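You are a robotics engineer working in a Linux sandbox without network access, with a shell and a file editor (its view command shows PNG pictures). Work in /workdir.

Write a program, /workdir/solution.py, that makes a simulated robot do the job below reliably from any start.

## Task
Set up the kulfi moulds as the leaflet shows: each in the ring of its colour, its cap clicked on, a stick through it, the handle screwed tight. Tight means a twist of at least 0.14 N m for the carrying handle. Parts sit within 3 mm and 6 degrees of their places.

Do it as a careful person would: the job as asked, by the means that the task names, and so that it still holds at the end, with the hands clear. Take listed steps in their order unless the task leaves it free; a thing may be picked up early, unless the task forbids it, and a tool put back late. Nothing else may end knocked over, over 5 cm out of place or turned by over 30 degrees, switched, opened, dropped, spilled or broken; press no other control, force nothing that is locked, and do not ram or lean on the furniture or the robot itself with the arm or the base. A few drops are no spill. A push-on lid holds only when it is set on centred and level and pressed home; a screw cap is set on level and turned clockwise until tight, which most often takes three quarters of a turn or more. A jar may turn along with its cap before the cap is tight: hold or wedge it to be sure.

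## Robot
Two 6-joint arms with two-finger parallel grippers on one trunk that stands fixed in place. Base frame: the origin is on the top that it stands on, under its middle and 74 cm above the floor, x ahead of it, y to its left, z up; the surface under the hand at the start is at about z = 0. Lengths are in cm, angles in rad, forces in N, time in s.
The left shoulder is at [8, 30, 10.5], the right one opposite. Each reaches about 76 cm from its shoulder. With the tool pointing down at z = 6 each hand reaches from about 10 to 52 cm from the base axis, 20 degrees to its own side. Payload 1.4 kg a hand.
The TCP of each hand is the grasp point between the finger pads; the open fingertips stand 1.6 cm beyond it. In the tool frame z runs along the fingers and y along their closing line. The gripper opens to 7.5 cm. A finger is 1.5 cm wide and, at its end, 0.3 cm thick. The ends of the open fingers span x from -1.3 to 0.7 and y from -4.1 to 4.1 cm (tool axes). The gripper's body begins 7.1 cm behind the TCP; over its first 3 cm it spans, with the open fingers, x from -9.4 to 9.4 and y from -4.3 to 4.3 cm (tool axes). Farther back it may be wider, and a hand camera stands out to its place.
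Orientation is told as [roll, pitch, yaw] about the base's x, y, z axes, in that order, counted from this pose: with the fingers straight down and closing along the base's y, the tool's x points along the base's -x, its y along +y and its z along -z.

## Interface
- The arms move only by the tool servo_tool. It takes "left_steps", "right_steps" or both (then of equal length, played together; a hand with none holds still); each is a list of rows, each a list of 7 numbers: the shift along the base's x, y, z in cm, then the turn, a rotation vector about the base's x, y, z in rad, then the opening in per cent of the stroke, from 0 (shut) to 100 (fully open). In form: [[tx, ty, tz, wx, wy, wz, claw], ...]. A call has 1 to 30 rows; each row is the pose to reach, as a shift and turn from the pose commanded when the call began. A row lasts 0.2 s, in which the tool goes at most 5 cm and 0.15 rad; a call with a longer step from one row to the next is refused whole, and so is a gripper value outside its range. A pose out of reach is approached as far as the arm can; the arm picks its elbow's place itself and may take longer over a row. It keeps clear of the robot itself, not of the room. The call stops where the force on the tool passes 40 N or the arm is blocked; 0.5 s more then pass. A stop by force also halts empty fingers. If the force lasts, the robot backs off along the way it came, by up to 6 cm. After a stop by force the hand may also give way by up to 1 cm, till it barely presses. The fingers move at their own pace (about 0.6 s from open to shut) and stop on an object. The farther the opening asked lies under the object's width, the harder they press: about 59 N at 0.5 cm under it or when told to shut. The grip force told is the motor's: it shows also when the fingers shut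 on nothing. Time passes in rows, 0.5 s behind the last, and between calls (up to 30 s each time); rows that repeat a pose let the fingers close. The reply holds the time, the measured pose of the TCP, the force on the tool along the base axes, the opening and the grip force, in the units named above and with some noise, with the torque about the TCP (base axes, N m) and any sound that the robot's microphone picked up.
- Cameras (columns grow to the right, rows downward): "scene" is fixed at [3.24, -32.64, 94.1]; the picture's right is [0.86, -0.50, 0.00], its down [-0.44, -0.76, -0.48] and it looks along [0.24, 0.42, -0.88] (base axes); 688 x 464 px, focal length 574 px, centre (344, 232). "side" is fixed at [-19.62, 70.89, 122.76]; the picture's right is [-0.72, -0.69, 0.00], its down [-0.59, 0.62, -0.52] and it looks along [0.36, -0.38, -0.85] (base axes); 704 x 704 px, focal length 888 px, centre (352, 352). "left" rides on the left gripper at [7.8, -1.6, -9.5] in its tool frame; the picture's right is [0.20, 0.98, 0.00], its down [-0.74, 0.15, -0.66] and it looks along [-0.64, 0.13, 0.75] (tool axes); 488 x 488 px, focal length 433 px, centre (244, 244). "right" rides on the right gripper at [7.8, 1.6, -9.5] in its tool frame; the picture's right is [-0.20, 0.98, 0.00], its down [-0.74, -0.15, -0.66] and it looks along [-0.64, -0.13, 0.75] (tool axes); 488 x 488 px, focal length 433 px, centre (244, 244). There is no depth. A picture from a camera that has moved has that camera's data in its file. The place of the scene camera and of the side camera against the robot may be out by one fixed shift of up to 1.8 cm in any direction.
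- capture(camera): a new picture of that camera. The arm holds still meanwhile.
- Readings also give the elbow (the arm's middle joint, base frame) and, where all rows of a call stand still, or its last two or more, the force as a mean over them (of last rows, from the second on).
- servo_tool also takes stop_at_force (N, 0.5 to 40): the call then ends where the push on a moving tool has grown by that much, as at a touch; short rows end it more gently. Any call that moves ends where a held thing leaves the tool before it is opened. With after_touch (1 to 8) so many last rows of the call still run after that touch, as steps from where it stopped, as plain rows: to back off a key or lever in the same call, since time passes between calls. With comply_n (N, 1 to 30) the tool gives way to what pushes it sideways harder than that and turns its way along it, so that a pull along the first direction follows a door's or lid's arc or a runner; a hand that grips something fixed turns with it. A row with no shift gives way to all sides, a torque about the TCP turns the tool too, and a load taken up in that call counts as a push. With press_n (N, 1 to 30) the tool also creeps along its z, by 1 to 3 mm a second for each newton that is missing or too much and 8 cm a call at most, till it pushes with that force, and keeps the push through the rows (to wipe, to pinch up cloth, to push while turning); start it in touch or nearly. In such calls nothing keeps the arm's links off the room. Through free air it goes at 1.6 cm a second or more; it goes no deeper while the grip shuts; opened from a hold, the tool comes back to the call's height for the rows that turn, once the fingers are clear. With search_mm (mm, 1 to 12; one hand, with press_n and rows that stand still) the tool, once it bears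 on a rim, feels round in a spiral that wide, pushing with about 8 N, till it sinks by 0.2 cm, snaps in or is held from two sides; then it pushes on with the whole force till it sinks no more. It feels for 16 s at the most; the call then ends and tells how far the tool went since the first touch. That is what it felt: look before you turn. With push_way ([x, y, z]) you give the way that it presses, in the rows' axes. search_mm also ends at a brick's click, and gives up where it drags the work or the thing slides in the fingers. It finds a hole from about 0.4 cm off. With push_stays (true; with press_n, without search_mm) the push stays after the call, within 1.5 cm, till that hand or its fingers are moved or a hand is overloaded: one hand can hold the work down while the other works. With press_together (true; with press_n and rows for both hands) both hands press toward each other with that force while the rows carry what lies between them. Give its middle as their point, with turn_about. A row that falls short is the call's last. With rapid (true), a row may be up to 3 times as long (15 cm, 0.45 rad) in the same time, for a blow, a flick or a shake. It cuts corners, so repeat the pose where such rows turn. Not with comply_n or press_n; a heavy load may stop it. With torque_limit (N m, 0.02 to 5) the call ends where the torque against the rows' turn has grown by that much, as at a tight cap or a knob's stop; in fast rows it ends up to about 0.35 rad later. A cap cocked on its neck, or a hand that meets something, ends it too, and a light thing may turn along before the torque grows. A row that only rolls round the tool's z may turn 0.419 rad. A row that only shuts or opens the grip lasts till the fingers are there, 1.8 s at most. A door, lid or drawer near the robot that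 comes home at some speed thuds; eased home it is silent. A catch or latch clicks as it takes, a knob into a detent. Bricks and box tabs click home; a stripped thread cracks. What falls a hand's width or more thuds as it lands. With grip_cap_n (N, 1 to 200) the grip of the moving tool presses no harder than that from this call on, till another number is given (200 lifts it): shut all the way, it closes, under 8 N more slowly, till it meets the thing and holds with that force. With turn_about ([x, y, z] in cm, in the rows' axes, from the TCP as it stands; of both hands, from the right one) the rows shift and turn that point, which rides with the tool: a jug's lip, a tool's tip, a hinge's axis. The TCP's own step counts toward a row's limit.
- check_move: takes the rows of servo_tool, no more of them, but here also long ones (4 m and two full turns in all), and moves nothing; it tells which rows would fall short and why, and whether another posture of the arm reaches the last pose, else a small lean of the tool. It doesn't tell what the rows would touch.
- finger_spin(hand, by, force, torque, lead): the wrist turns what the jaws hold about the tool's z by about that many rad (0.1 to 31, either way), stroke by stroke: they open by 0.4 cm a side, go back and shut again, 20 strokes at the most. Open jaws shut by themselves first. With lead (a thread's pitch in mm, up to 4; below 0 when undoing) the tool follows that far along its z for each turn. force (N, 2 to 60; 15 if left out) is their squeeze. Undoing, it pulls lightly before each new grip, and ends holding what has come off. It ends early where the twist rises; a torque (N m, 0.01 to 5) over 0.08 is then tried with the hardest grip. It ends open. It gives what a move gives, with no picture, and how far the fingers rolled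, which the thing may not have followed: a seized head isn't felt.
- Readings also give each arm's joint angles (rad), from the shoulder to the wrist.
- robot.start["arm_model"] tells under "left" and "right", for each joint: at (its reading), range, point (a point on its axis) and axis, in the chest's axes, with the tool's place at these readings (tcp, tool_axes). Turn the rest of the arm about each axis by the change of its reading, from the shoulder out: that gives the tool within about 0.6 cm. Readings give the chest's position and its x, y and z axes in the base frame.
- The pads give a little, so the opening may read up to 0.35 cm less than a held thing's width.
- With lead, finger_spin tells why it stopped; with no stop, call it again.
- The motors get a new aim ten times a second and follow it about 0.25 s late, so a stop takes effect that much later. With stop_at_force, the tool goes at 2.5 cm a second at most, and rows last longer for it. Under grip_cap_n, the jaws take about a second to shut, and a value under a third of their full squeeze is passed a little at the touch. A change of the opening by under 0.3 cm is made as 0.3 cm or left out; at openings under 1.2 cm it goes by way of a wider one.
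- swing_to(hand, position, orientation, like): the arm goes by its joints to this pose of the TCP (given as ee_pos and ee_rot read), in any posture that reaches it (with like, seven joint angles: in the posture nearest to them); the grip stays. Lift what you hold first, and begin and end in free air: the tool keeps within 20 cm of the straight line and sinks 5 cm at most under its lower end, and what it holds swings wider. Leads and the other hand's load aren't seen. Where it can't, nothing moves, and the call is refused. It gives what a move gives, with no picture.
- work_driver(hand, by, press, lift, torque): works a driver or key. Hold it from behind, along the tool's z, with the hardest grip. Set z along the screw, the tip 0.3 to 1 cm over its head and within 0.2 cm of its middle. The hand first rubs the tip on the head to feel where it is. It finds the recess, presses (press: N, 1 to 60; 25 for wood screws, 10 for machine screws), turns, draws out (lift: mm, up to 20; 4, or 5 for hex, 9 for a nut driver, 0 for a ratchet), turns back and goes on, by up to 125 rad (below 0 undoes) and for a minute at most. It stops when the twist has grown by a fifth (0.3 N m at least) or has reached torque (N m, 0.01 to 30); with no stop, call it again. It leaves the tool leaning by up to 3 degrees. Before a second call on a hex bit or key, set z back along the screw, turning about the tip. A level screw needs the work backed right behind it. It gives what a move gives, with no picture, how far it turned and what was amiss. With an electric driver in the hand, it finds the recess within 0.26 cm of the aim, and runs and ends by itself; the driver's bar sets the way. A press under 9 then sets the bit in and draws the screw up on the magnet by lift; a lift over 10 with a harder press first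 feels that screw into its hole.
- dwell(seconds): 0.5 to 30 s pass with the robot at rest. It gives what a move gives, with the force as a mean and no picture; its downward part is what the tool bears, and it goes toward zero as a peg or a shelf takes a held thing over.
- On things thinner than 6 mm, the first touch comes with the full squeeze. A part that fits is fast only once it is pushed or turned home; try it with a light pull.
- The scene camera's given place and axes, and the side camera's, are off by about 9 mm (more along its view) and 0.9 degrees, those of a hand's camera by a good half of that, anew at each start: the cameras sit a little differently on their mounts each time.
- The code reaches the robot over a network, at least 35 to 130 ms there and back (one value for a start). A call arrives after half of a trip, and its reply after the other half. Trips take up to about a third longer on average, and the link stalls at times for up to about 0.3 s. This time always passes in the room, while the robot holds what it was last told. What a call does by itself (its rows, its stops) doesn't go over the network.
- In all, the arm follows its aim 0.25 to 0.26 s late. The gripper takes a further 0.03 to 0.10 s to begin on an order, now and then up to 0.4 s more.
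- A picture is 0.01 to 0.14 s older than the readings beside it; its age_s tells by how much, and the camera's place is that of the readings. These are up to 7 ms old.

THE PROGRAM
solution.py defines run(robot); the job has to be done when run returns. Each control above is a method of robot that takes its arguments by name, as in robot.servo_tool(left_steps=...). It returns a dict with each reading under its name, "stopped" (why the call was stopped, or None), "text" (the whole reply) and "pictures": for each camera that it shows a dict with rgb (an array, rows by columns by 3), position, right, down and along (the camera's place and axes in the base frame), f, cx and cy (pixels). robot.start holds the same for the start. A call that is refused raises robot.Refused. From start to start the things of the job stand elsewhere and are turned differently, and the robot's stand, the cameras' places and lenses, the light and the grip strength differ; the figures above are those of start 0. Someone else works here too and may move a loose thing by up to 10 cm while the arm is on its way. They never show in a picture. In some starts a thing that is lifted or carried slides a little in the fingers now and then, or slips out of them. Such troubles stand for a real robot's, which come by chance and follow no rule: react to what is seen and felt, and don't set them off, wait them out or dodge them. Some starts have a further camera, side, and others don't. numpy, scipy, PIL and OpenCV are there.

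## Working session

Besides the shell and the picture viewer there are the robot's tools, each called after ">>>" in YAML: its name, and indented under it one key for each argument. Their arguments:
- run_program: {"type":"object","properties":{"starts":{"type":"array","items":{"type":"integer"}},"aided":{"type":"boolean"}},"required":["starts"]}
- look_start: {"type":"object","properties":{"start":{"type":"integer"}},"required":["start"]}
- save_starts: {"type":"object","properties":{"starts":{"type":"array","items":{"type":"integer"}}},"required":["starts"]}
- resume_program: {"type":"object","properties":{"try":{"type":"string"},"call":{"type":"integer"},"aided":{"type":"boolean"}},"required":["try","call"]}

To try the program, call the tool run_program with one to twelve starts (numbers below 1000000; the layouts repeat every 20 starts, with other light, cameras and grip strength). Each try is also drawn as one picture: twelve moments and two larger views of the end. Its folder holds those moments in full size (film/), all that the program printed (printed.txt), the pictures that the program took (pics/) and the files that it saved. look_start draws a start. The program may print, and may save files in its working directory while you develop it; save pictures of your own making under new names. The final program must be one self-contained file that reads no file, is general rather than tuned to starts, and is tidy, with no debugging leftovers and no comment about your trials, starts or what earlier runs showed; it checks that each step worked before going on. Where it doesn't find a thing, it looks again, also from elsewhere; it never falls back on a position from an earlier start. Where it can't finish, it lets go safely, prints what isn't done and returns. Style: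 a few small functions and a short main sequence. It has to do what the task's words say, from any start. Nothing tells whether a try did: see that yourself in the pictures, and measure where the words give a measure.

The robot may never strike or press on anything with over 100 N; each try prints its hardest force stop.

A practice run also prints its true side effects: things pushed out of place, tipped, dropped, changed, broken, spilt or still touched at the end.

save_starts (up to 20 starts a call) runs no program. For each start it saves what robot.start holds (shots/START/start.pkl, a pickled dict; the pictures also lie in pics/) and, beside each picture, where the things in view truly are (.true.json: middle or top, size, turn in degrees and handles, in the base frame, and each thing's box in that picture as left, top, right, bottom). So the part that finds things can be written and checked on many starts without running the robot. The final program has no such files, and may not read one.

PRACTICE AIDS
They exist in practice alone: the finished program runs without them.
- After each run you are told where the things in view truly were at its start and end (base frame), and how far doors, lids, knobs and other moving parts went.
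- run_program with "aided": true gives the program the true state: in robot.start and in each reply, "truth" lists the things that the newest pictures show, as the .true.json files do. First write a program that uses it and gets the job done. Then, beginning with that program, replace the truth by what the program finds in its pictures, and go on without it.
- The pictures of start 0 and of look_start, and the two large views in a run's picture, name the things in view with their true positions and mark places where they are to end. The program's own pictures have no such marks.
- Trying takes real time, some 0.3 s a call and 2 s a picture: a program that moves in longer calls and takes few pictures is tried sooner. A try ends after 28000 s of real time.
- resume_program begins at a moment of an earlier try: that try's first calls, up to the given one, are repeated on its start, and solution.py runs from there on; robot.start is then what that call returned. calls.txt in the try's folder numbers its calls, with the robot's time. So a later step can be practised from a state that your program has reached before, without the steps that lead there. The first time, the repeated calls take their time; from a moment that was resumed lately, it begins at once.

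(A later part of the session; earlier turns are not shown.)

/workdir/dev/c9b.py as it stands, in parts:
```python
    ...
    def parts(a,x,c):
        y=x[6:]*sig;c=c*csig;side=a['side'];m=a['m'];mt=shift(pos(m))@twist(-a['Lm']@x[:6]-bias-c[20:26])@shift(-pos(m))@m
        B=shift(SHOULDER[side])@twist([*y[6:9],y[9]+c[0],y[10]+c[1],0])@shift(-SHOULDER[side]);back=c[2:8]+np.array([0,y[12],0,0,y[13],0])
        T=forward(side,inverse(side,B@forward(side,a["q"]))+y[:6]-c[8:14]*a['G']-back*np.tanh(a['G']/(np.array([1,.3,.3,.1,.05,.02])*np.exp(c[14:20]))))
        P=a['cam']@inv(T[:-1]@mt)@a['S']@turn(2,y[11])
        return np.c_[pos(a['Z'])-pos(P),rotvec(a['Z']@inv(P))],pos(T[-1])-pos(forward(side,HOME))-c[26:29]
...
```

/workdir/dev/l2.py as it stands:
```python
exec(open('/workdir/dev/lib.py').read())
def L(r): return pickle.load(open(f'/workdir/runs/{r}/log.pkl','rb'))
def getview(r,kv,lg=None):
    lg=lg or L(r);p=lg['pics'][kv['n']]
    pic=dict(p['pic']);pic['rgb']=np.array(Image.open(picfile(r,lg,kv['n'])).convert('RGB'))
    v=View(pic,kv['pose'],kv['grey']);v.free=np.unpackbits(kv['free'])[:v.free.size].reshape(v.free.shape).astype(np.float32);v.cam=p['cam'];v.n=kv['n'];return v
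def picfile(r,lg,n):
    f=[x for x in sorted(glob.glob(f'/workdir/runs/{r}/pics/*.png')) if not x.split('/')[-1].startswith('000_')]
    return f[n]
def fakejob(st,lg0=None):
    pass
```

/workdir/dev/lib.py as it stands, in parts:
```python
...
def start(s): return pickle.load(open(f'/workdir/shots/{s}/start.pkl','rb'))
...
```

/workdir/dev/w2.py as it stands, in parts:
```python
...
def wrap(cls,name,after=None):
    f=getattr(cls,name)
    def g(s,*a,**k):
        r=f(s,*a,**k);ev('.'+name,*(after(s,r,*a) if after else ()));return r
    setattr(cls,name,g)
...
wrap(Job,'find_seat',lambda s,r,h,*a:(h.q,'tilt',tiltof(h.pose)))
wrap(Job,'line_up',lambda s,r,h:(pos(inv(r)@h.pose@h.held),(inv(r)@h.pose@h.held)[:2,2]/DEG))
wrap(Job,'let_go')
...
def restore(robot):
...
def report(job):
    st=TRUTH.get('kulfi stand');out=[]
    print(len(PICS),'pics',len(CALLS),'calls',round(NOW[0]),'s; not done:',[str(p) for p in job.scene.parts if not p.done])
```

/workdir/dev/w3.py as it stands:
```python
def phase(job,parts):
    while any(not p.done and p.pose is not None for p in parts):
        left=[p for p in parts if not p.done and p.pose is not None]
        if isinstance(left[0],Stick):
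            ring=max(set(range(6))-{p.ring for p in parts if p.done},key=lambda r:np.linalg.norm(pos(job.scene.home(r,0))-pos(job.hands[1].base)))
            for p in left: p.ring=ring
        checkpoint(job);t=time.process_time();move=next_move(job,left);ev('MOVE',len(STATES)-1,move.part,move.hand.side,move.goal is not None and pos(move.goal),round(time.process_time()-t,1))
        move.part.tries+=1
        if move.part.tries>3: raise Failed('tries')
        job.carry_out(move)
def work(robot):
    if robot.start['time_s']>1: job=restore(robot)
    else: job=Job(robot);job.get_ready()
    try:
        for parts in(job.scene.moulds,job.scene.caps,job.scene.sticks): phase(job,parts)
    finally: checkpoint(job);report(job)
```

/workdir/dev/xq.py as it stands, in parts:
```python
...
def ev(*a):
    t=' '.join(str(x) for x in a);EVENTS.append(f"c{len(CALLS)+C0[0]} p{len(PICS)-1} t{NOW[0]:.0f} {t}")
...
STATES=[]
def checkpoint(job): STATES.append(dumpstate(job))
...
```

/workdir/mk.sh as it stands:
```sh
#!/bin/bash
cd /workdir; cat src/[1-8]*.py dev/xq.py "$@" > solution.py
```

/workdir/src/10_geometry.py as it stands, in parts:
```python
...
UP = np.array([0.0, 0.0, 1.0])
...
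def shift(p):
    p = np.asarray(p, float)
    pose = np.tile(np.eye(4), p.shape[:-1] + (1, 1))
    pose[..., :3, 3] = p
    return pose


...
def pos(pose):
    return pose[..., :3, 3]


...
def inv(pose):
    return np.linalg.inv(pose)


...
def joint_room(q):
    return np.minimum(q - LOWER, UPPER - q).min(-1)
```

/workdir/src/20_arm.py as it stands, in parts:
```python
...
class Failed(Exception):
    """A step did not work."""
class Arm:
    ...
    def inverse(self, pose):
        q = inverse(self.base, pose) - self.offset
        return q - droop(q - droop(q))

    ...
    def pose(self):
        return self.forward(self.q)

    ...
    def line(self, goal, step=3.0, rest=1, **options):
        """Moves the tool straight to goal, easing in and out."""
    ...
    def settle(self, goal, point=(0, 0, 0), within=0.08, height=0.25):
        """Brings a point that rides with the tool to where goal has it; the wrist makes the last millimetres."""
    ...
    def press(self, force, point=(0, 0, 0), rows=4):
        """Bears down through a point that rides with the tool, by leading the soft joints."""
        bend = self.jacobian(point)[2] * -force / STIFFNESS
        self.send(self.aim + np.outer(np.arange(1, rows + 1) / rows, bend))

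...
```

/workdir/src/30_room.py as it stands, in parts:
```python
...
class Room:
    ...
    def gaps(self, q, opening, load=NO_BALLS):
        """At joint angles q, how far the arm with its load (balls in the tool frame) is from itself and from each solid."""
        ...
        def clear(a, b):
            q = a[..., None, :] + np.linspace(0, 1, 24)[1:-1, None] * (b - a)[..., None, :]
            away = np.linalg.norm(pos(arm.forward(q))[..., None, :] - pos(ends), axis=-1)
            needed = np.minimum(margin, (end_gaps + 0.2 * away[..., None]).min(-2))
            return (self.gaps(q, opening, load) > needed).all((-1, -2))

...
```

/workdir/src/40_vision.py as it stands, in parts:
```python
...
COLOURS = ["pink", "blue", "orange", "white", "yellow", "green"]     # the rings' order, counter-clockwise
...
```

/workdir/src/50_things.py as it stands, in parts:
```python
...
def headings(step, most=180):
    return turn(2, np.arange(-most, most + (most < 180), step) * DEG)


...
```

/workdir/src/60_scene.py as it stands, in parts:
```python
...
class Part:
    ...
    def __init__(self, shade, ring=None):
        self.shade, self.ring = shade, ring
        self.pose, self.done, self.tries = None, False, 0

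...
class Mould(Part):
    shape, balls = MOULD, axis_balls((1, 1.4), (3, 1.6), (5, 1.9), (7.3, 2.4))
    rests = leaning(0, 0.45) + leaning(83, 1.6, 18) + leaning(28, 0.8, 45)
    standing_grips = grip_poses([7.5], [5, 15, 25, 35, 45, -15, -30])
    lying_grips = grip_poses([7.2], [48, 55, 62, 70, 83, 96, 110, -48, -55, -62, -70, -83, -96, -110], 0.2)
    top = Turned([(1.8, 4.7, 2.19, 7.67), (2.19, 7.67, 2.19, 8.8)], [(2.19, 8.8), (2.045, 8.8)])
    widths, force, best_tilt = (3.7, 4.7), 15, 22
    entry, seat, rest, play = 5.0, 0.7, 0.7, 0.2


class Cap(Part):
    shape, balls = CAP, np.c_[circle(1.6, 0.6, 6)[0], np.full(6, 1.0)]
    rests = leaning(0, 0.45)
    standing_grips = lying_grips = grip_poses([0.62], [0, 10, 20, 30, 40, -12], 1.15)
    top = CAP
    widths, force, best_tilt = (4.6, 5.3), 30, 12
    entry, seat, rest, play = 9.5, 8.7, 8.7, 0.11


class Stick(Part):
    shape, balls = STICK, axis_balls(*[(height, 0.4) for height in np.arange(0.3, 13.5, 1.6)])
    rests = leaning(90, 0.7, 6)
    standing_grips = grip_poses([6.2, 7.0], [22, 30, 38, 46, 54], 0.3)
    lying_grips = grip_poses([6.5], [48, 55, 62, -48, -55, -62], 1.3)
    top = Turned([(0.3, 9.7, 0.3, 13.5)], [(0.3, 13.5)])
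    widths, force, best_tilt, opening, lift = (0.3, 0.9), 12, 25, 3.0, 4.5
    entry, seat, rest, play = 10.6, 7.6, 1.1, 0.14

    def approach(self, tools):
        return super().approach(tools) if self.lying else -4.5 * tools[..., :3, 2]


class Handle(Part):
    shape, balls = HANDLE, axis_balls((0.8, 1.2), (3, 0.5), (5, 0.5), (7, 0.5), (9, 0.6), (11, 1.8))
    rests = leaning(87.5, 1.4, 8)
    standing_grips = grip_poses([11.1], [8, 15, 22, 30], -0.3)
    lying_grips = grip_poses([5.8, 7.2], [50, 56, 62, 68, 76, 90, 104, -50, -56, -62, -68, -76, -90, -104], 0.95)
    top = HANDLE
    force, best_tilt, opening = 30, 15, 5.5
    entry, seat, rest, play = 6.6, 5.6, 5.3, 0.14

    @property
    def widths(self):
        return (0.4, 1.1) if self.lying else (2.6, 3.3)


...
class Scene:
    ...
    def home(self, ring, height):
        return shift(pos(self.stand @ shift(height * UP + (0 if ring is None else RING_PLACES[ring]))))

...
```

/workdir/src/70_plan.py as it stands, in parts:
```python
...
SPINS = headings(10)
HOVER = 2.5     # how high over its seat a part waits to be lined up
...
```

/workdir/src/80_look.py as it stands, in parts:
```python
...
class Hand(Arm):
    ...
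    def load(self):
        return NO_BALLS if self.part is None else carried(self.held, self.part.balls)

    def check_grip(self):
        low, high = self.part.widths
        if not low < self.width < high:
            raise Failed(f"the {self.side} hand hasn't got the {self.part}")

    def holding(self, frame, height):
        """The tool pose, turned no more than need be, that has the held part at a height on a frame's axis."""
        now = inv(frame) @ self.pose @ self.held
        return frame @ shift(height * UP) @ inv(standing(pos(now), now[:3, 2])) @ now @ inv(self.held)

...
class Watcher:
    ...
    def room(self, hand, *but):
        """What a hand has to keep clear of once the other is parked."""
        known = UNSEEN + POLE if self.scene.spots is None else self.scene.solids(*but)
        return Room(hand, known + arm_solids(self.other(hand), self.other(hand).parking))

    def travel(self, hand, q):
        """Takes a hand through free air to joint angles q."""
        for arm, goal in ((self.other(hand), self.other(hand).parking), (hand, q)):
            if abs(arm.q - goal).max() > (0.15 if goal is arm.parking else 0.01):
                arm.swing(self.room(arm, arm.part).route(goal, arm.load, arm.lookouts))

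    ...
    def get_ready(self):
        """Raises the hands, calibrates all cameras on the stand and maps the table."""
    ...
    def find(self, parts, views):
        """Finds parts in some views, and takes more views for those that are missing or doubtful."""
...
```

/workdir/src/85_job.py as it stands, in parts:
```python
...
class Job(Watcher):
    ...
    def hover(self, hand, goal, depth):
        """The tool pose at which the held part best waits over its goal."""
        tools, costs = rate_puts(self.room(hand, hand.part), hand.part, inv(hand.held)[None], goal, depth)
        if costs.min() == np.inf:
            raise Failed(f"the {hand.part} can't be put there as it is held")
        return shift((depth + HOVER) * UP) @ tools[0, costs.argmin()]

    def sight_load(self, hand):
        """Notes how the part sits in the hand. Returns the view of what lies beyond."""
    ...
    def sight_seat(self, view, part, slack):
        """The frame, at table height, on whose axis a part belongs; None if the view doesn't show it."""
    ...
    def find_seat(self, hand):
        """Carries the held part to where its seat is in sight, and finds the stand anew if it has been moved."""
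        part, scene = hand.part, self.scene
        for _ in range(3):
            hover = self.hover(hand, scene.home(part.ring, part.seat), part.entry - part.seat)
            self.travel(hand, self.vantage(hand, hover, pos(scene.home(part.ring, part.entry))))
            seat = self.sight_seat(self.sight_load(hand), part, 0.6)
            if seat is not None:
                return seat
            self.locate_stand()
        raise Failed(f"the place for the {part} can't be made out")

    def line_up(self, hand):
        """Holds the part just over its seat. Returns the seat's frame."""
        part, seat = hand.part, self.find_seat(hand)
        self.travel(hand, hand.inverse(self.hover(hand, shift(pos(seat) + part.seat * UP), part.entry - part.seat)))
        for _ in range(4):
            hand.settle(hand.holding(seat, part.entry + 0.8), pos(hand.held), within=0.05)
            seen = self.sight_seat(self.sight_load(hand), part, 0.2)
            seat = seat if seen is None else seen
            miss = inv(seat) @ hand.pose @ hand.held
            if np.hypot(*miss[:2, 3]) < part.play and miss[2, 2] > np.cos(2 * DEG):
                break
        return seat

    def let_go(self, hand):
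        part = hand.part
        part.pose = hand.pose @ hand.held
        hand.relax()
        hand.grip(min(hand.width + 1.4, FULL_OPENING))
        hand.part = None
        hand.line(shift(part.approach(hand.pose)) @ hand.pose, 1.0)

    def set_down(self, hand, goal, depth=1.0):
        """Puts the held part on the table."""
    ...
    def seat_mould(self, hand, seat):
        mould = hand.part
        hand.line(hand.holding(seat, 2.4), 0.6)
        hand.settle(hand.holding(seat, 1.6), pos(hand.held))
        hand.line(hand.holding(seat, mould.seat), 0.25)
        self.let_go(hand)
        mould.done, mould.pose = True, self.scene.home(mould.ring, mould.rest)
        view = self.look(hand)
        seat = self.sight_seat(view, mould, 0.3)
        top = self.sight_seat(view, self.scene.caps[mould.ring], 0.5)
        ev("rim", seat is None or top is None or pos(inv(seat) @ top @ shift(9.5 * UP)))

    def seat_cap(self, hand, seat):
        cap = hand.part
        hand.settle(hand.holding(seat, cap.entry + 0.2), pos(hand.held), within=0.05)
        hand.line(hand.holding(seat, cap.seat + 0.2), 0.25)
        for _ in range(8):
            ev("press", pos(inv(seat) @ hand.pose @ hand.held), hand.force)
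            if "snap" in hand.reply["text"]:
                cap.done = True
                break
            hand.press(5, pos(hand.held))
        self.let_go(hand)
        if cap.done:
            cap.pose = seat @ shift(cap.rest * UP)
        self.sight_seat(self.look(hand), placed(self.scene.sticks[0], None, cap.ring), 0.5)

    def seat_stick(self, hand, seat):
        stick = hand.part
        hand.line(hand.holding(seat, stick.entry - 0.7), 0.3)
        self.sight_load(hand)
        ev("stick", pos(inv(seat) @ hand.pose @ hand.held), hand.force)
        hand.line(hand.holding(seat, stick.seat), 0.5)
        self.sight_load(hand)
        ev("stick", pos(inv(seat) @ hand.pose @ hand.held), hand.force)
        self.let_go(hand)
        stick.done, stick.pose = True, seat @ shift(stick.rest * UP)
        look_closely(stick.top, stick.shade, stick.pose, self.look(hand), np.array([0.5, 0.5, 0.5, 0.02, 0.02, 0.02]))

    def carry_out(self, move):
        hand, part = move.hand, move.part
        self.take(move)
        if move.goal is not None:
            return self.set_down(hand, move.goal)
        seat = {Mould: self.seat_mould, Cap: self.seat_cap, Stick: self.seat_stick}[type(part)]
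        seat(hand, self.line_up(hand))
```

View /workdir/v/m.png

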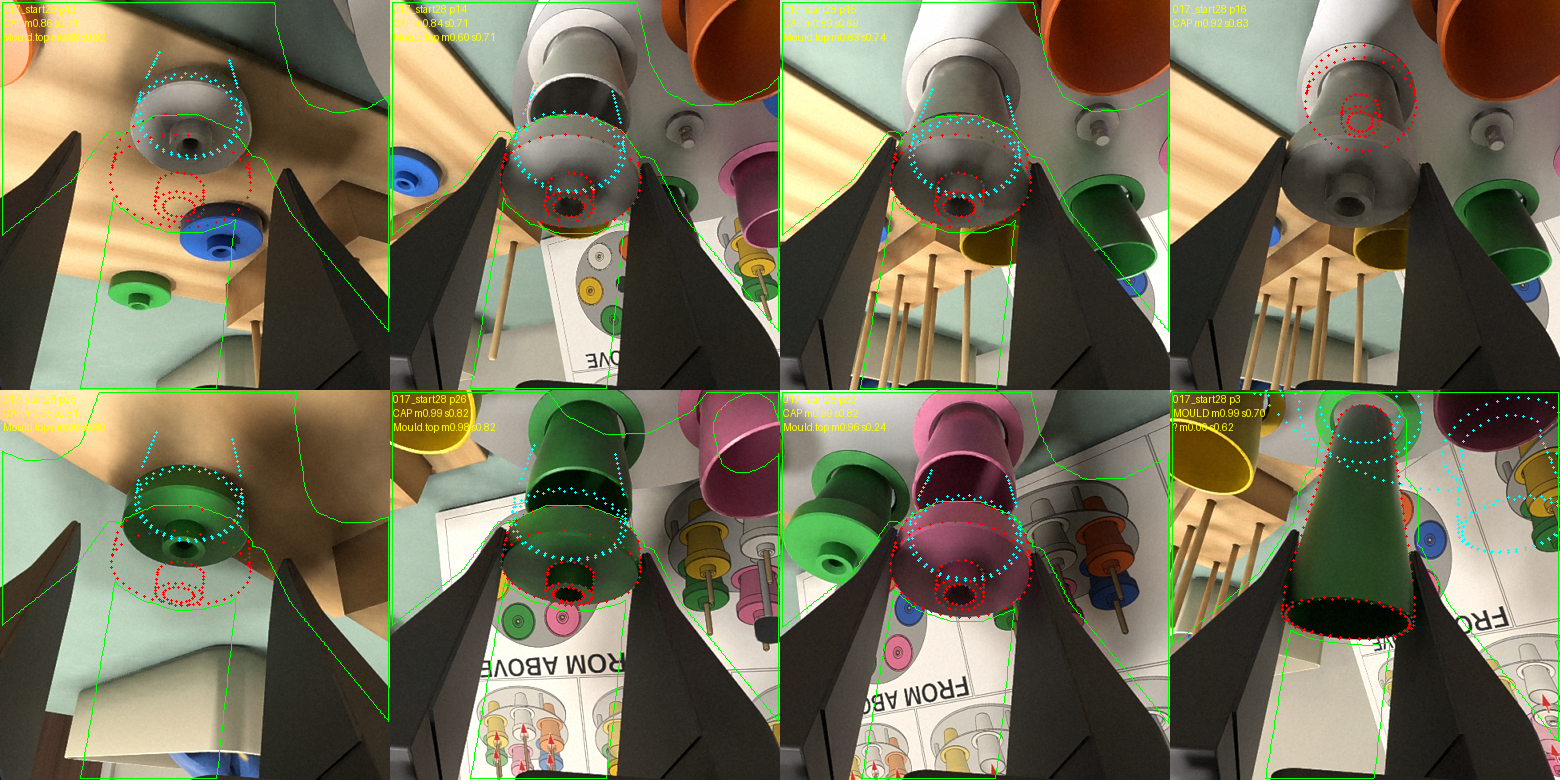

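```bash
cd /workdir && sed -i "s/    return f\[n\]/    return f[n-len(lg['pics'])]/; s/f=\[x for x in sorted(glob.glob(f'\/workdir\/runs\/{r}\/pics\/\*.png'))/f=[x for x in sorted(glob.glob(f'\/workdir\/runs\/{r}\/pics\/*.png'),key=lambda x:int(x.split('\/')[-1].split('_')[0]))/" dev/l2.py; python3 dev/vm.py 0.8 4 017_start28 13m 14m 15m 16 25m 26m 33m 3m
```

```text
(no output)
```

View /workdir/v/m.png

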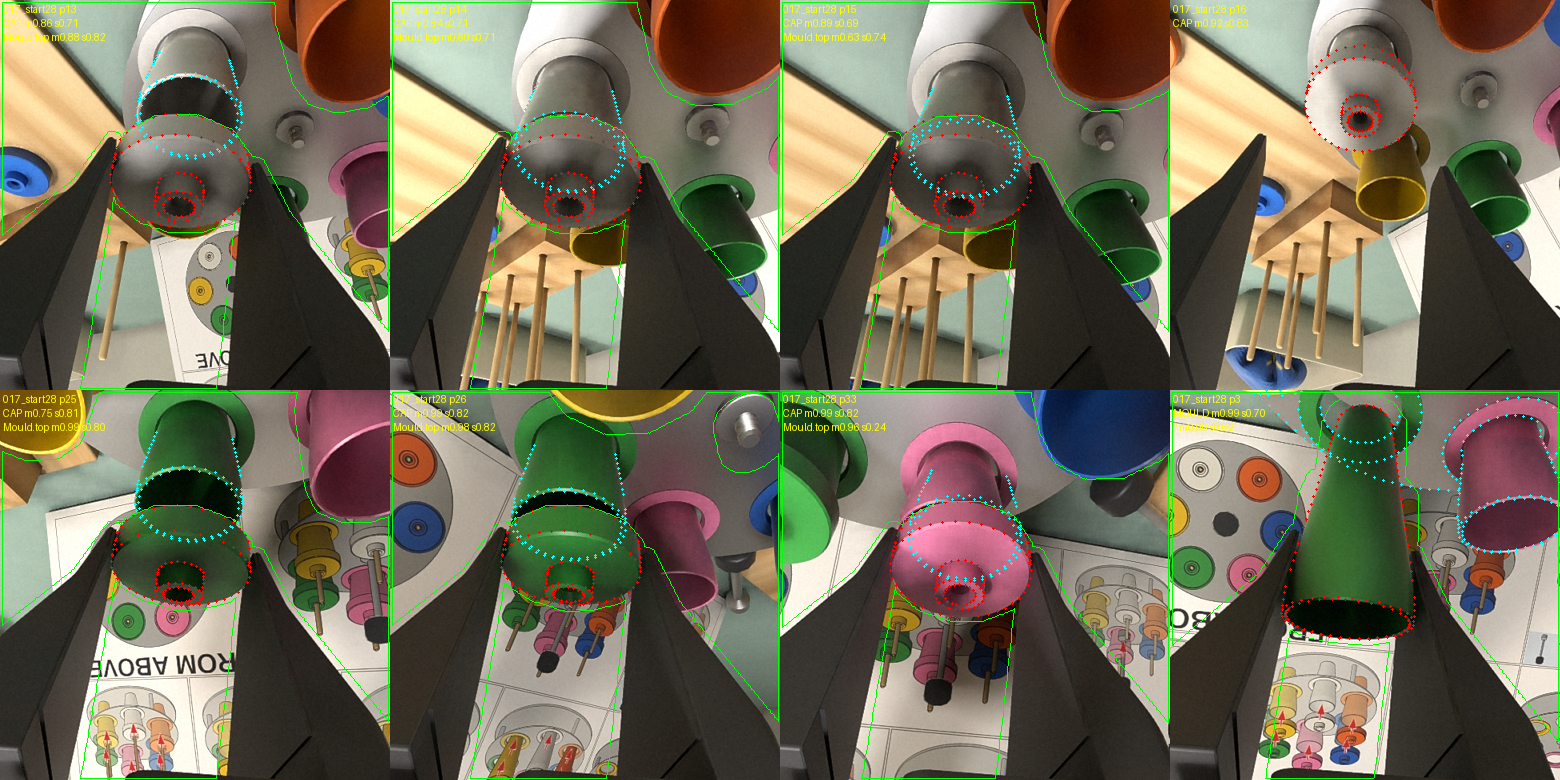

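```bash
cd /workdir && python3 - <<'EOF'
p='/workdir/src/85_job.py';s=open(p).read()
s=s.replace('''        return shift((depth + HOVER) * UP) @ tools[0, costs.argmin()]
''','''        costs += np.tanh(4 * np.linalg.norm(tools[..., :3, 1] - hand.pose[:3, 1], axis=-1))
        return shift((depth + HOVER) * UP) @ tools[0, costs.argmin()]
''')
s=s.replace('''    def line_up(self, hand):
        """Holds the part just over its seat. Returns the seat's frame."""
        part, seat = hand.part, self.find_seat(hand)
        self.travel(hand, hand.inverse(self.hover(hand, shift(pos(seat) + part.seat * UP), part.entry - part.seat)))
        for _ in range(4):
            hand.settle(hand.holding(seat, part.entry + 0.8), pos(hand.held), within=0.05)
            seen = self.sight_seat(self.sight_load(hand), part, 0.2)
''','''    def line_up(self, hand, seat):
        """Holds the part just over its seat. Returns the seat's frame as seen from there."""
        part = hand.part
        for n in range(4):
            hand.settle(hand.holding(seat, part.entry + part.gap), pos(hand.held), within=0.05)
            seen = self.sight_seat(self.sight_load(hand), part, 0.25 if n else 0.45)
''')
s=s.replace('''        seat = {Mould: self.seat_mould, Cap: self.seat_cap, Stick: self.seat_stick}[type(part)]
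        seat(hand, self.line_up(hand))
''','''        seat = self.find_seat(hand)
        self.travel(hand, hand.inverse(self.hover(hand, shift(pos(seat) + part.seat * UP), part.entry - part.seat)))
        {Mould: self.seat_mould, Cap: self.seat_cap, Stick: self.seat_stick, Handle: self.seat_handle}[type(part)](hand, seat)

    def recover(self):
        """Puts back what a hand still holds, and gets the hands clear."""
        for hand in self.hands:
            part = hand.part
            try:
                if part is not None:
                    hand.check_grip()
                    hand.line(shift(max(part.entry + HOVER - pos(hand.pose @ hand.held)[2], 0) * UP) @ hand.pose, 0.6)
                    self.set_down(hand, part.pose, part.lift - HOVER)
            except Failed:
                if hand.part is not None:
                    self.let_go(hand)
                part.pose = None

    def install(self, parts):
        """Takes parts home one by one, going on after a mishap."""
        for _ in range(3 * len(parts) + 5):
            left = [part for part in parts if not part.done]
            if not left:
                return
            try:
                checkpoint(self)
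                self.find([part for part in left if part.pose is None], [])
                left = [part for part in left if part.pose is not None]
                if isinstance(parts[0], Stick):
                    self.share_rings(left)
                if not left:
                    break
                self.carry_out(next_move(self, left))
            except Failed as mishap:
                print("Trying again:", mishap)
                self.recover()
        raise Failed(f"not every {type(parts[0]).__name__.lower()} could be put in its place")

    def share_rings(self, sticks):
        """Gives the sticks the free ring that lies farthest from the arm beside them."""
        free = set(range(len(COLOURS))) - {stick.ring for stick in self.scene.sticks if stick.done}
        for stick in sticks:
            base = min((pos(hand.base) for hand in self.hands), key=lambda base: np.linalg.norm(base - stick.middle))
            stick.ring = max(free, key=lambda ring: np.linalg.norm(pos(self.scene.home(ring, 0)) - base))
''')
s=s.replace('''        mould = hand.part
        hand.line(hand.holding(seat, 2.4), 0.6)''','''        mould, seat = hand.part, self.line_up(hand, seat)
        hand.line(hand.holding(seat, 2.4), 0.6)''')
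s=s.replace('''        hand.settle(hand.holding(seat, cap.entry + 0.2), pos(hand.held), within=0.05)
        hand.line(hand.holding(seat, cap.seat + 0.2), 0.25)
''','''        for _ in range(3):
            seat = self.line_up(hand, seat)
            hand.settle(hand.holding(seat, cap.entry + 0.25), pos(hand.held), within=0.05)
            hand.line(hand.holding(seat, cap.seat), 0.25)
            if pos(inv(seat) @ hand.pose @ hand.held)[2] < cap.entry - 0.25:
                break
            ev("on the rim", pos(inv(seat) @ hand.pose @ hand.held), hand.force)
''')
s=s.replace('''        stick = hand.part
''','''        stick, seat = hand.part, self.line_up(hand, seat)
''')
s=s.replace('''    def carry_out(self''','''    def stroke(self, hand, axis):
        """The widest turn, in steps of SPINS, that the hand can make about an upright axis as it stands; clockwise."""
        tools = shift(axis) @ headings(5, 90)[::-1] @ shift(-axis) @ hand.pose
        q, here = hand.inverse(tools), len(tools) // 2
        able = (joint_room(q) > 0.06) & (self.room(hand, self.scene.handle).gaps(q, 4.5).min(-1) > 0.3)
        first, last = here - np.cumprod(able[here - 1::-1]).sum(), here + np.cumprod(able[here + 1:]).sum()
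        return q[first:here + 1][::-1], q[here:last + 1]

    def seat_handle(self, hand, seat):
        handle, seat = hand.part, self.line_up(hand, seat)
        hand.settle(hand.holding(seat, handle.entry + 0.25), pos(hand.held), within=0.05)
        hand.line(hand.holding(seat, handle.entry - 0.5), 0.2)
        checkpoint(self)
        for _ in range(2):
            ev("handle", pos(inv(seat) @ hand.pose @ hand.held), hand.force)
            hand.press(3, pos(hand.held))
        ev("handle", pos(inv(seat) @ hand.pose @ hand.held), hand.force)
        self.sight_load(hand)
        checkpoint(self)
        raise SystemError

    def carry_out(self''')
open(p,'w').write(s)
p='/workdir/src/60_scene.py';s=open(p).read()
s=s.replace("entry, seat, rest, play = 5.0, 0.7, 0.7, 0.2","entry, seat, rest, gap, play = 5.0, 0.7, 0.7, 0.8, 0.3")
s=s.replace("entry, seat, rest, play = 9.5, 8.7, 8.7, 0.11","entry, seat, rest, gap, play = 9.5, 8.7, 8.7, 1.6, 0.15")
s=s.replace("entry, seat, rest, play = 10.6, 7.6, 1.1, 0.14","entry, seat, rest, gap, play = 10.6, 7.6, 1.1, 0.8, 0.14")
s=s.replace("entry, seat, rest, play = 6.6, 5.6, 5.3, 0.14","entry, seat, rest, gap, play = 6.6, 5.6, 5.3, 1.0, 0.14")
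s=s.replace("self.pose, self.done, self.tries = None, False, 0","self.pose, self.done = None, False")
open(p,'w').write(s)
p='/workdir/dev/w2.py';s=open(p).read()
s=s.replace("wrap(Job,'line_up',lambda s,r,h:","wrap(Job,'line_up',lambda s,r,h,*a:")
s+='''
_nm=next_move
def next_move(job,parts):
    t=time.process_time();move=_nm(job,parts);ev('MOVE',len(STATES)-1,'call',STATES[-1]['call'],move.part,move.hand.side,round(move.cost,1),move.goal is not None and pos(move.goal),round(time.process_time()-t,1));return move
_fi=Failed.__init__
def _fail(s,*a): ev('FAILED',*a);_fi(s,*a)
Failed.__init__=_fail
'''
open(p,'w').write(s)
open('/workdir/dev/w3.py','w').write('''def work(robot):
    if robot.start['time_s']>1: job=restore(robot)
    else: job=Job(robot);job.get_ready()
    try:
        for parts in(job.scene.moulds,job.scene.caps,job.scene.sticks,[job.scene.handle]): job.install(parts)
    finally: checkpoint(job);report(job)
''')
import pickle
print([(s['call'],s['time']) for s in pickle.load(open('/workdir/runs/017_start28/states.pkl','rb'))])
EOF
./mk.sh dev/w2.py dev/w3.py; tail -5 runs/017_start28/calls.txt; sed -n 168,173p runs/017_start28/calls.txt
```

```text
[(169, 323.7), (198, 366.6), (225, 400.0), (259, 443.1), (293, 485.1), (329, 532.5), (364, 585.1), (368, 601.1)]
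364 585.2 s capture
365 591.0 s servo_tool
366 597.6 s servo_tool
367 601.1 s servo_tool
368 601.2 s capture
168 323.7 s servo_tool
169 323.8 s capture
170 329.0 s servo_tool
171 329.1 s capture
172 330.4 s servo_tool
173 330.4 s capture
```

>>> resume_program:
  try: "017_start28"
  call: 364
  aided: true

```text
start 28: the program ran to its end; ended at 1000 s after 307 calls; force stops 0; side effects: none; picture: runs/018_start28/film.png
truly, at the start (base frame, cm): kulfi stand middle [33.0, 21.0, 3.3], turned -90.0 degrees; yellow kulfi mould middle [25.5, 37.2, 5.3], turned -31.0 degrees; bamboo stick middle [40.7, 1.5, 7.7], turned 90.0 degrees; green kulfi mould middle [20.0, 56.4, 5.3], turned 5.0 degrees; bamboo stick middle [40.7, -3.5, 7.7], turned 90.0 degrees; pink kulfi mould middle [36.9, 37.2, 5.3], turned 118.0 degrees; bamboo stick middle [40.7, -8.5, 7.7], turned 90.0 degrees; blue kulfi mould middle [42.5, 50.2, 5.3], turned -7.0 degrees; bamboo stick middle [44.7, 1.5, 7.7], turned 90.0 degrees; orange kulfi mould middle [16.3, 33.1, 4.4], turned 165.0 degrees; bamboo stick middle [44.7, -3.5, 7.7], turned 90.0 degrees; white kulfi mould middle [29.4, 53.8, 5.3], turned -81.0 degrees; bamboo stick middle [44.7, -8.5, 7.7], turned 90.0 degrees; yellow mould cap middle [3.9, -9.8, 1.0], turned 38.0 degrees; green mould cap middle [33.1, -13.5, 1.9], turned 130.0 degrees; pink mould cap middle [17.4, -2.7, 1.8], turned 100.0 degrees
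truly, at the end (base frame, cm): kulfi stand middle [38.1, 19.1, 3.3], turned -91.0 degrees; yellow kulfi mould middle [38.0, 12.2, 5.2], turned -97.0 degrees; bamboo stick middle [43.1, 16.2, 7.7], turned 88.0 degrees; green kulfi mould middle [44.1, 15.6, 5.2], turned -58.0 degrees; bamboo stick middle [48.3, 17.8, 0.3], turned -8.0 degrees; pink kulfi mould middle [44.3, 22.5, 5.1], turned 97.0 degrees; bamboo stick middle [38.4, 26.0, 7.8], turned 78.0 degrees; blue kulfi mould middle [38.3, 26.1, 5.1], turned -45.0 degrees; bamboo stick middle [44.0, 11.4, 5.3], turned 49.0 degrees; orange kulfi mould middle [32.1, 22.8, 5.2], turned 147.0 degrees; bamboo stick middle [36.5, 21.8, 5.4], turned 4.0 degrees; white kulfi mould middle [32.0, 15.7, 5.1], turned -163.0 degrees; bamboo stick middle [32.8, 1.9, 1.2], turned 92.0 degrees; yellow mould cap middle [36.7, 12.9, 9.5], turned -68.0 degrees; green mould cap middle [42.8, 16.5, 9.5], turned -143.0 degrees; pink mould cap middle [44.3, 22.5, 9.7], turned -79.0 degrees
Trying again: a straight move leaves the arm's reach
Trying again: the handle can't be taken as planned
Trying again: no way to take the handle home
Trying again: no way to take the handle home
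Trying again: no way to take the handle home
Trying again: no way to take the handle home
Trying again: no way to take the handle home
Trying again: no way to take the handle home
Trying again: no way to take the handle home
73 pics 307 calls 1000 s; not done: ['handle']
Traceback (most recent call last):
  File "solution.py", line 1647, in run
    try: work(robot)
         ~~~~^^^^^^^
  File "solution.py", line 1724, in work
    for parts in(job.scene.moulds,job.scene.caps,job.scene.sticks,[job.scene.handle]): job.install(parts)
                                                                                       ~~~~~~~~~~~^^^^^^^
  File "solution.py", line 1587, in install
    raise Failed(f"not every {type(parts[0]).__name__.lower()} could be put in its place")
<run_path>.Failed: not every handle could be put in its place
```

```bash
cd /workdir; cat > dev/ev.sh <<'EOF'
#!/bin/bash
# ev.sh run [grep-v pattern]
grep -a -v -E "${2:-settle|let_go}" /workdir/runs/$1/events.txt | grep -a -E '^c[0-9]' | cut -d' ' -f2,4- | sed 's/\[ */[/g; s/  */ /g' | cut -c1-${3:-130}
EOF
chmod +x dev/ev.sh; dev/ev.sh 018_start28 'settle|let_go|press|fit CAP|fit Mould' | head -150
```

```text
p-1 MOVE 0 call 364 yellow cap right 4.3 False 0.1
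p0 .spot yellow cap e[0.56 -0.37 -0.27] 0/0
p1 .spot yellow cap e[0.66 -0.36 -0.32] 0/0
p1 .take yellow cap right cost 4.3 tilt 30 w 5.04 held [-0.52 -0. 1.64]
p2 .find_seat [0.94 0.84 0.6 1.26 -0.22 0.41] tilt 31
p4 .line_up [-0. 0.03 11.4 ] [-0.03 0.27]
p4 ## None ['heard: snap']
p4 FAILED a straight move leaves the arm's reach
p4 MOVE 1 call 401 blue cap left 4.3 False 0.0
p5 .spot blue cap 
p6 .spot blue cap 
p6 .take blue cap left cost 4.3 tilt 40 w 4.93 held [-0.71 -0. 1.58]
p7 .find_seat [-0.13 -0.26 2.11 0.62 0.06 -0.12] tilt 41
p8 .line_up [0.03 0.04 11.22] [-0.55 0.04]
p8 on the rim [0.81 -0.16 9.58] [-0.4 0.5 4.6]
p9 .line_up [-0.02 0.01 11.3 ] [0.89 -0.04]
p9 ## None ['heard: snap']
p10 MOVE 2 call 448 green stick left 1.2 False 0.3
p11 fit STICK wood f0.98 s0.78 n80 [0.74 -0.53 0.09] [-0.3 0.5 0. ]
p11 .spot green stick 
p12 fit STICK wood f0.92 s0.80 n78 [-0.09 0.05 0.17] [0.1 0.1 -0.1]
p12 .spot green stick 
p12 .take green stick left cost 1.2 tilt 45 w 0.46 held [-0.07 -0. 7.22]
p13 fit STICK wood f0.99 s0.96 n28 [0.18 -0. -0.07] [0.2 0.1 -0.2]
p13 .find_seat [-0.28 -0.04 1.63 0.98 -0.17 0.17] tilt 36
p14 fit STICK wood f0.93 s0.97 n29 [-0.5 0.05 0.03] [-0.1 -1.3 0.1]
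p15 fit STICK wood f0.95 s0.96 n30 [-0.03 -0.01 -0.15] [0.1 0.9 -0.1]
p15 .line_up [-0.09 0.02 11.48] [1.21 -0.08]
p16 fit STICK wood f0.91 s0.98 n28 [0.05 0.01 -0.32] [-0.1 1.7 0.2]
p16 stick [0.71 -0.03 11.23] [1.5 -0.5 3.9]
p17 fit STICK wood f0.97 s0.41 n36 [-0.64 0.16 0.12] [0.2 -3.6 -0.1]
p17 stick [2.11 -0.68 10. ] [1.5 0.1 4.6]
p18 fit Stick.top wood f0.00 s0.52 n35 [-0.04 -0.02 0.32] [1.6 -0.2 0. ]
p18 MOVE 3 call 477 pink stick left 1.2 False 0.2
p19 fit STICK wood f0.99 s0.78 n78 [0.6 -0.52 0.22] [-0.4 0.4 0. ]
p19 .spot pink stick 
p20 fit STICK wood f0.97 s0.79 n78 [-0.02 0.02 0.08] [0.1 0.4 -0.1]
p20 .spot pink stick 
p20 .take pink stick left cost 1.2 tilt 45 w 0.53 held [-0.28 -0. 7.19]
p21 fit STICK wood f0.98 s0.93 n32 [-0.28 -0.03 -0.09] [0.4 -1.9 -0.4]
p21 .find_seat [-0.04 -0.09 1.66 1.03 -0.31 0.37] tilt 36
p22 fit STICK wood f0.98 s0.93 n32 [-0.03 0.01 0.11] [-0. 0. 0.]
p22 .line_up [-0.04 0.06 11.34] [0.11 -0.42]
p23 fit STICK wood f0.94 s0.99 n27 [0.39 -0.01 -0.17] [-0.1 2.2 0.1]
p23 stick [0.35 0.14 10.64] [2.4 0.5 3.5]
p24 fit STICK wood f0.98 s0.86 n24 [2.05 0.15 -1.26] [-1. 12.2 1.4]
p24 stick [0.63 0.42 9.31] [2.8 -0.8 5. ]
p25 fit Stick.top wood f0.00 s0.27 n33 [0.06 -0.45 0.58] [0.2 0.3 0. ]
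p25 MOVE 4 call 501 blue stick left 1.1 False 0.2
p26 fit STICK wood f0.99 s0.71 n92 [0.47 -0.37 0.22] [-0.8 0. 0. ]
p26 .spot blue stick 
p27 fit STICK wood f0.98 s0.75 n78 [-0.04 -0. 0.06] [0.1 0.4 -0.2]
p27 .spot blue stick 
p27 .take blue stick left cost 1.1 tilt 38 w 0.51 held [-0.12 -0. 7.39]
p28 fit STICK wood f0.98 s0.88 n40 [-0.1 -0.04 -0.08] [0.3 -2.3 -0.2]
p28 .find_seat [-0.04 -0.13 1.66 1.2 -0.18 0.25] tilt 27
p29 fit STICK wood f0.99 s0.89 n40 [-0.03 0.02 0.12] [-0.1 -2. 0.1]
p30 fit STICK wood f0.99 s0.92 n40 [0. 0.01 0.01] [0.1 1.6 -0.1]
p31 fit STICK wood f0.98 s0.90 n40 [0.02 -0.01 -0.1 ] [-0. -0.1 0. ]
p31 .line_up [-0.08 0.04 11.44] [1.91 -0.23]
p32 fit STICK wood f0.97 s0.87 n36 [-0.22 -0.01 -0.47] [0.4 3.2 -0.3]
p32 stick [0.12 0.05 10.27] [2.5 0.3 2. ]
p33 fit STICK wood f0.54 s0.52 n36 [-0.14 -0.01 -0.11] [0.2 0. -0.1]
p33 stick [0.09 0.14 7.88] [2.8 -1.3 1.3]
p34 fit Stick.top wood f0.98 s0.80 n39 [0.18 -0.09 -0.37] [0.2 0.9 -0. ]
p34 MOVE 5 call 534 yellow stick left 1.2 False 0.2
p35 fit STICK wood f0.94 s0.67 n97 [0.14 -0.36 -0.03] [0.9 -0.1 -0.1]
p35 .spot yellow stick 
p36 fit STICK wood f0.95 s0.63 n97 [-0.01 0. 0.08] [-0.5 -0.3 -0.3]
p36 .spot yellow stick 
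p36 .take yellow stick left cost 1.2 tilt 22 w 0.53 held [0.15 0. 6.85]
p37 fit STICK wood f0.99 s0.92 n35 [-0.34 0.04 0.19] [-0.1 -0.7 0.1]
p37 .find_seat [-0.36 0.2 1.32 1.41 -0.34 0.79] tilt 22
p38 fit STICK wood f0.98 s0.95 n36 [-0. -0. 0.01] [-0. -0.8 0. ]
p39 fit STICK wood f0.98 s0.93 n36 [0. 0. 0.02] [-0.1 -0.7 0. ]
p40 fit STICK wood f0.98 s0.93 n36 [0.01 -0. -0.02] [-0. -0.2 0. ]
p41 fit STICK wood f0.98 s0.95 n36 [-0.02 0.01 0.05] [-0.1 -0.5 0. ]
p41 .line_up [-0.04 0.03 11.53] [-0.46 0.36]
p42 fit STICK wood f0.93 s0.87 n34 [0.1 -0.02 -0.28] [0.1 2. -0.1]
p42 stick [0. 0.02 10.4 ] [1.5 -1. 3.5]
p43 fit STICK wood f0.98 s0.64 n34 [0.41 0.23 -0.56] [-1.7 2.3 0.8]
p43 stick [0.91 -1.04 8.8 ] [3.7 -1.1 5. ]
p44 fit Stick.top wood f0.33 s0.47 n39 [0.58 0.28 0.4 ] [1.6 0.5 0. ]
p44 MOVE 6 call 576 orange stick left 0.8 False 0.1
p45 fit STICK wood f0.99 s0.66 n97 [0.68 -0.71 0.15] [-0.1 2.3 0.1]
p45 .spot orange stick 
p46 fit STICK wood f0.88 s0.70 n97 [-0.07 -0.06 0.07] [-0.1 -0. 0.2]
p46 .spot orange stick 
p46 .take orange stick left cost 0.8 tilt 29 w 0.55 held [-0.33 -0. 6.45]
p47 fit STICK wood f0.94 s0.81 n34 [0.04 0.06 -0.07] [-0.4 -1.3 0.2]
p47 .find_seat [0.01 -0.21 1.74 1.39 -0.48 0.97] tilt 29
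p48 fit STICK wood f0.97 s0.89 n34 [0.03 -0.04 -0.12] [-0.1 -3.5 0.1]
p49 fit STICK wood f0.97 s0.90 n34 [-0.03 0.01 0.1 ] [-0.3 -2.2 0.1]
p49 .line_up [-0.1 0.05 11.28] [-0.96 1.68]
p50 fit STICK wood f0.97 s0.87 n34 [0.02 -0.01 -0.08] [0.1 1.1 -0.1]
p50 stick [0.19 0.17 10.43] [0.1 0.7 4.5]
p51 fit STICK wood f0.98 s0.54 n34 [0.82 0.15 -0.77] [-1.5 4.6 0.8]
p51 stick [0.63 0.18 8.77] [1.2 -2.9 5.1]
p52 fit Stick.top wood f0.43 s0.44 n39 [0.2 -0.33 -0.53] [0.7 0.7 0. ]
p52 MOVE 7 call 606 white stick left 0.8 False 0.1
p53 fit STICK wood f0.98 s0.66 n97 [1.31 -0.68 0.26] [-0.4 -0.2 0. ]
p53 .spot white stick 
p54 fit STICK wood f0.90 s0.69 n92 [-0.12 0.23 0.08] [0. 0.2 -0.1]
p54 .spot white stick 
p54 .take white stick left cost 0.8 tilt 39 w 0.53 held [0.01 0. 7.36]
p55 fit STICK wood f0.95 s0.88 n40 [-0.22 -0.02 0.22] [0.2 -3.5 -0.1]
p55 .find_seat [-0.41 -0.24 1.74 1.21 -0.18 0.23] tilt 28
p56 fit STICK wood f0.91 s0.87 n40 [-0. 0.01 0.02] [0. 0.4 -0. ]
p57 fit STICK wood f0.94 s0.87 n40 [-0. 0. 0.01] [0. 0.4 -0. ]
p58 fit STICK wood f0.92 s0.89 n40 [-0. 0. -0.01] [-0. -0.2 0. ]
p58 .line_up [-0.03 0.05 11.36] [0.26 -0.23]
p59 fit STICK wood f0.95 s0.87 n38 [-0.02 -0.01 -0.15] [0.1 1.2 -0.1]
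p59 stick [0.31 -0.02 10.47] [0.6 -1.6 2.5]
p60 fit STICK wood f0.98 s0.60 n34 [0.37 0.11 -1.09] [-1.2 0.8 0.9]
p60 stick [1.75 -0.95 10.52] [1. -1.5 6.6]
p60 ## None ['heard: thud']
p61 fit Stick.top wood f0.00 s0.37 n29 [-0.04 -0.46 -0.11] [0.3 0.1 0. ]
p69 search handle 8 0.52 
p71 search handle 10 0.54 
p71 MOVE 8 call 643 handle left 14.5 [25.69 53.53 1.87] 1.5
p72 fit HANDLE white f0.91 s0.62 n146 [-0.07 -0.16 0.41] [2.7 -1.2 0.1]
p72 .spot handle 
p72 FAILED the handle can't be taken as planned
p72 FAILED no way to take the handle home
p72 FAILED no way to take the handle home
p72 FAILED no way to take the handle home
p72 FAILED no way to take the handle home
p72 FAILED no way to take the handle home
p72 FAILED no way to take the handle home
p72 FAILED no way to take the handle home
p72 FAILED not every handle could be put in its place
p72 Traceback (most recent call last):
p72 cpu 21
```

```bash
cd /workdir && python3 dev/vm.py 0.8 4 018_start28 13m 14 15 16 21 22 23 24 37 41 42 43; dev/ev.sh 018_start28 'let_go' | sed -n '/^p13 /,/^p25 /p' | grep -v STICK
```

```text
p13 fit CAP green f0.97 s0.81 n73 [0.03 0.59 -0.11] [-0.2 -0.2 -0. ]
p13 .find_seat [-0.28 -0.04 1.63 0.98 -0.17 0.17] tilt 36
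p13 .settle [-0.08 -0.13 -0.25 -0.06 0.22 -0.31] [0. -0.2 1.5]
p14 fit CAP green f0.00 s0.00 n0 [0. 0. 0.] [0. 0. 0.]
p14 .settle [0.01 0.01 0.04 0.26 -0.36 0.04] [-1.7 1.3 -1.2]
p15 fit CAP green f0.00 s0.39 n4 [0.04 -0.22 0.04] [-0.1 -0.1 -0. ]
p15 .line_up [-0.09 0.02 11.48] [1.21 -0.08]
p16 stick [0.71 -0.03 11.23] [1.5 -0.5 3.9]
p17 stick [2.11 -0.68 10. ] [1.5 0.1 4.6]
p18 fit Stick.top wood f0.00 s0.52 n35 [-0.04 -0.02 0.32] [1.6 -0.2 0. ]
p18 MOVE 3 call 477 pink stick left 1.2 False 0.2
p19 .spot pink stick 
p20 .spot pink stick 
p20 .settle [-0.07 -0.05 -0.11 0.35 0.19 -0.04] [-2.9 2.1 0.8]
p20 .take pink stick left cost 1.2 tilt 45 w 0.53 held [-0.28 -0. 7.19]
p21 fit CAP pink f0.97 s0.79 n68 [-0.03 0.37 -0.17] [-0.1 -0.2 -0. ]
p21 .find_seat [-0.04 -0.09 1.66 1.03 -0.31 0.37] tilt 36
p21 .settle [0.13 -0.09 0.01 -0.39 -0.1 -0.24] [1.8 0.3 1.9]
p22 fit CAP pink f0.00 s0.72 n9 [0.08 -0.25 0.01] [-0.2 -0.5 -0. ]
p22 .line_up [-0.04 0.06 11.34] [0.11 -0.42]
p23 stick [0.35 0.14 10.64] [2.4 0.5 3.5]
p24 stick [0.63 0.42 9.31] [2.8 -0.8 5. ]
p25 fit Stick.top wood f0.00 s0.27 n33 [0.06 -0.45 0.58] [0.2 0.3 0. ]
```

View /workdir/v/m.png

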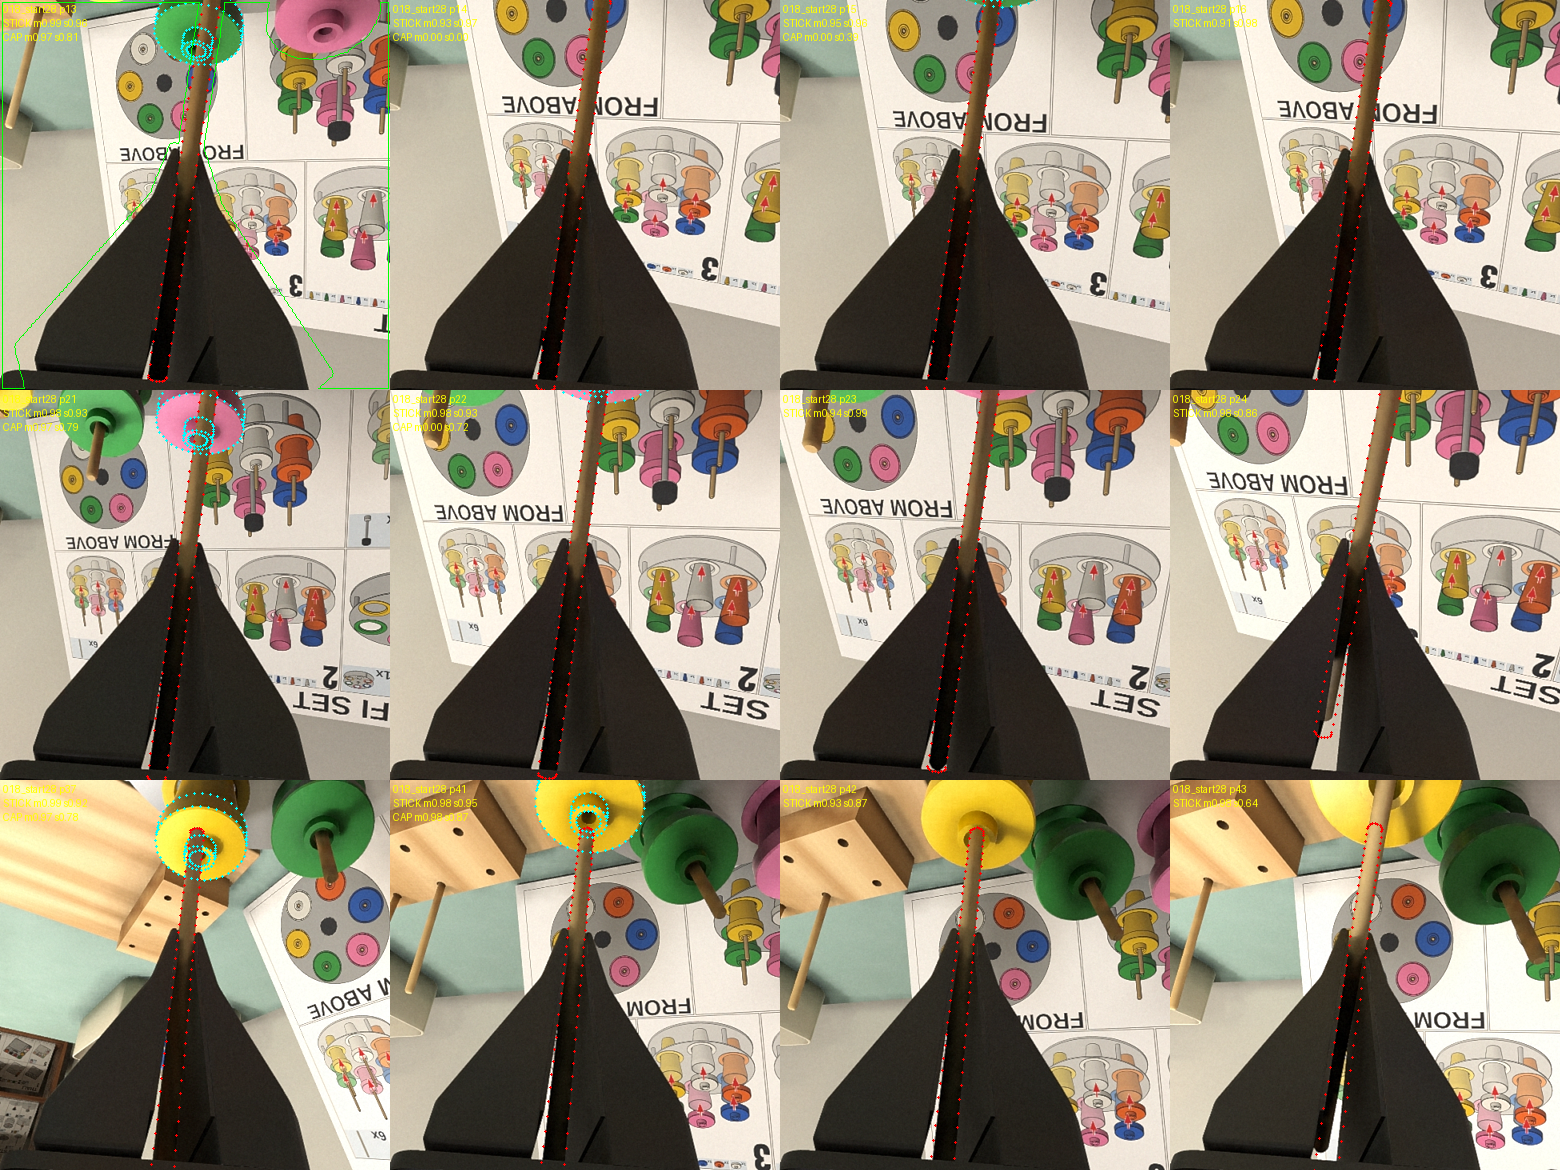

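```bash
cd /workdir && python3 dev/vm.py 0.8 4 018_start28 11m 20 36 53m 54 8m 71 72m
```

```text
(no output)
```

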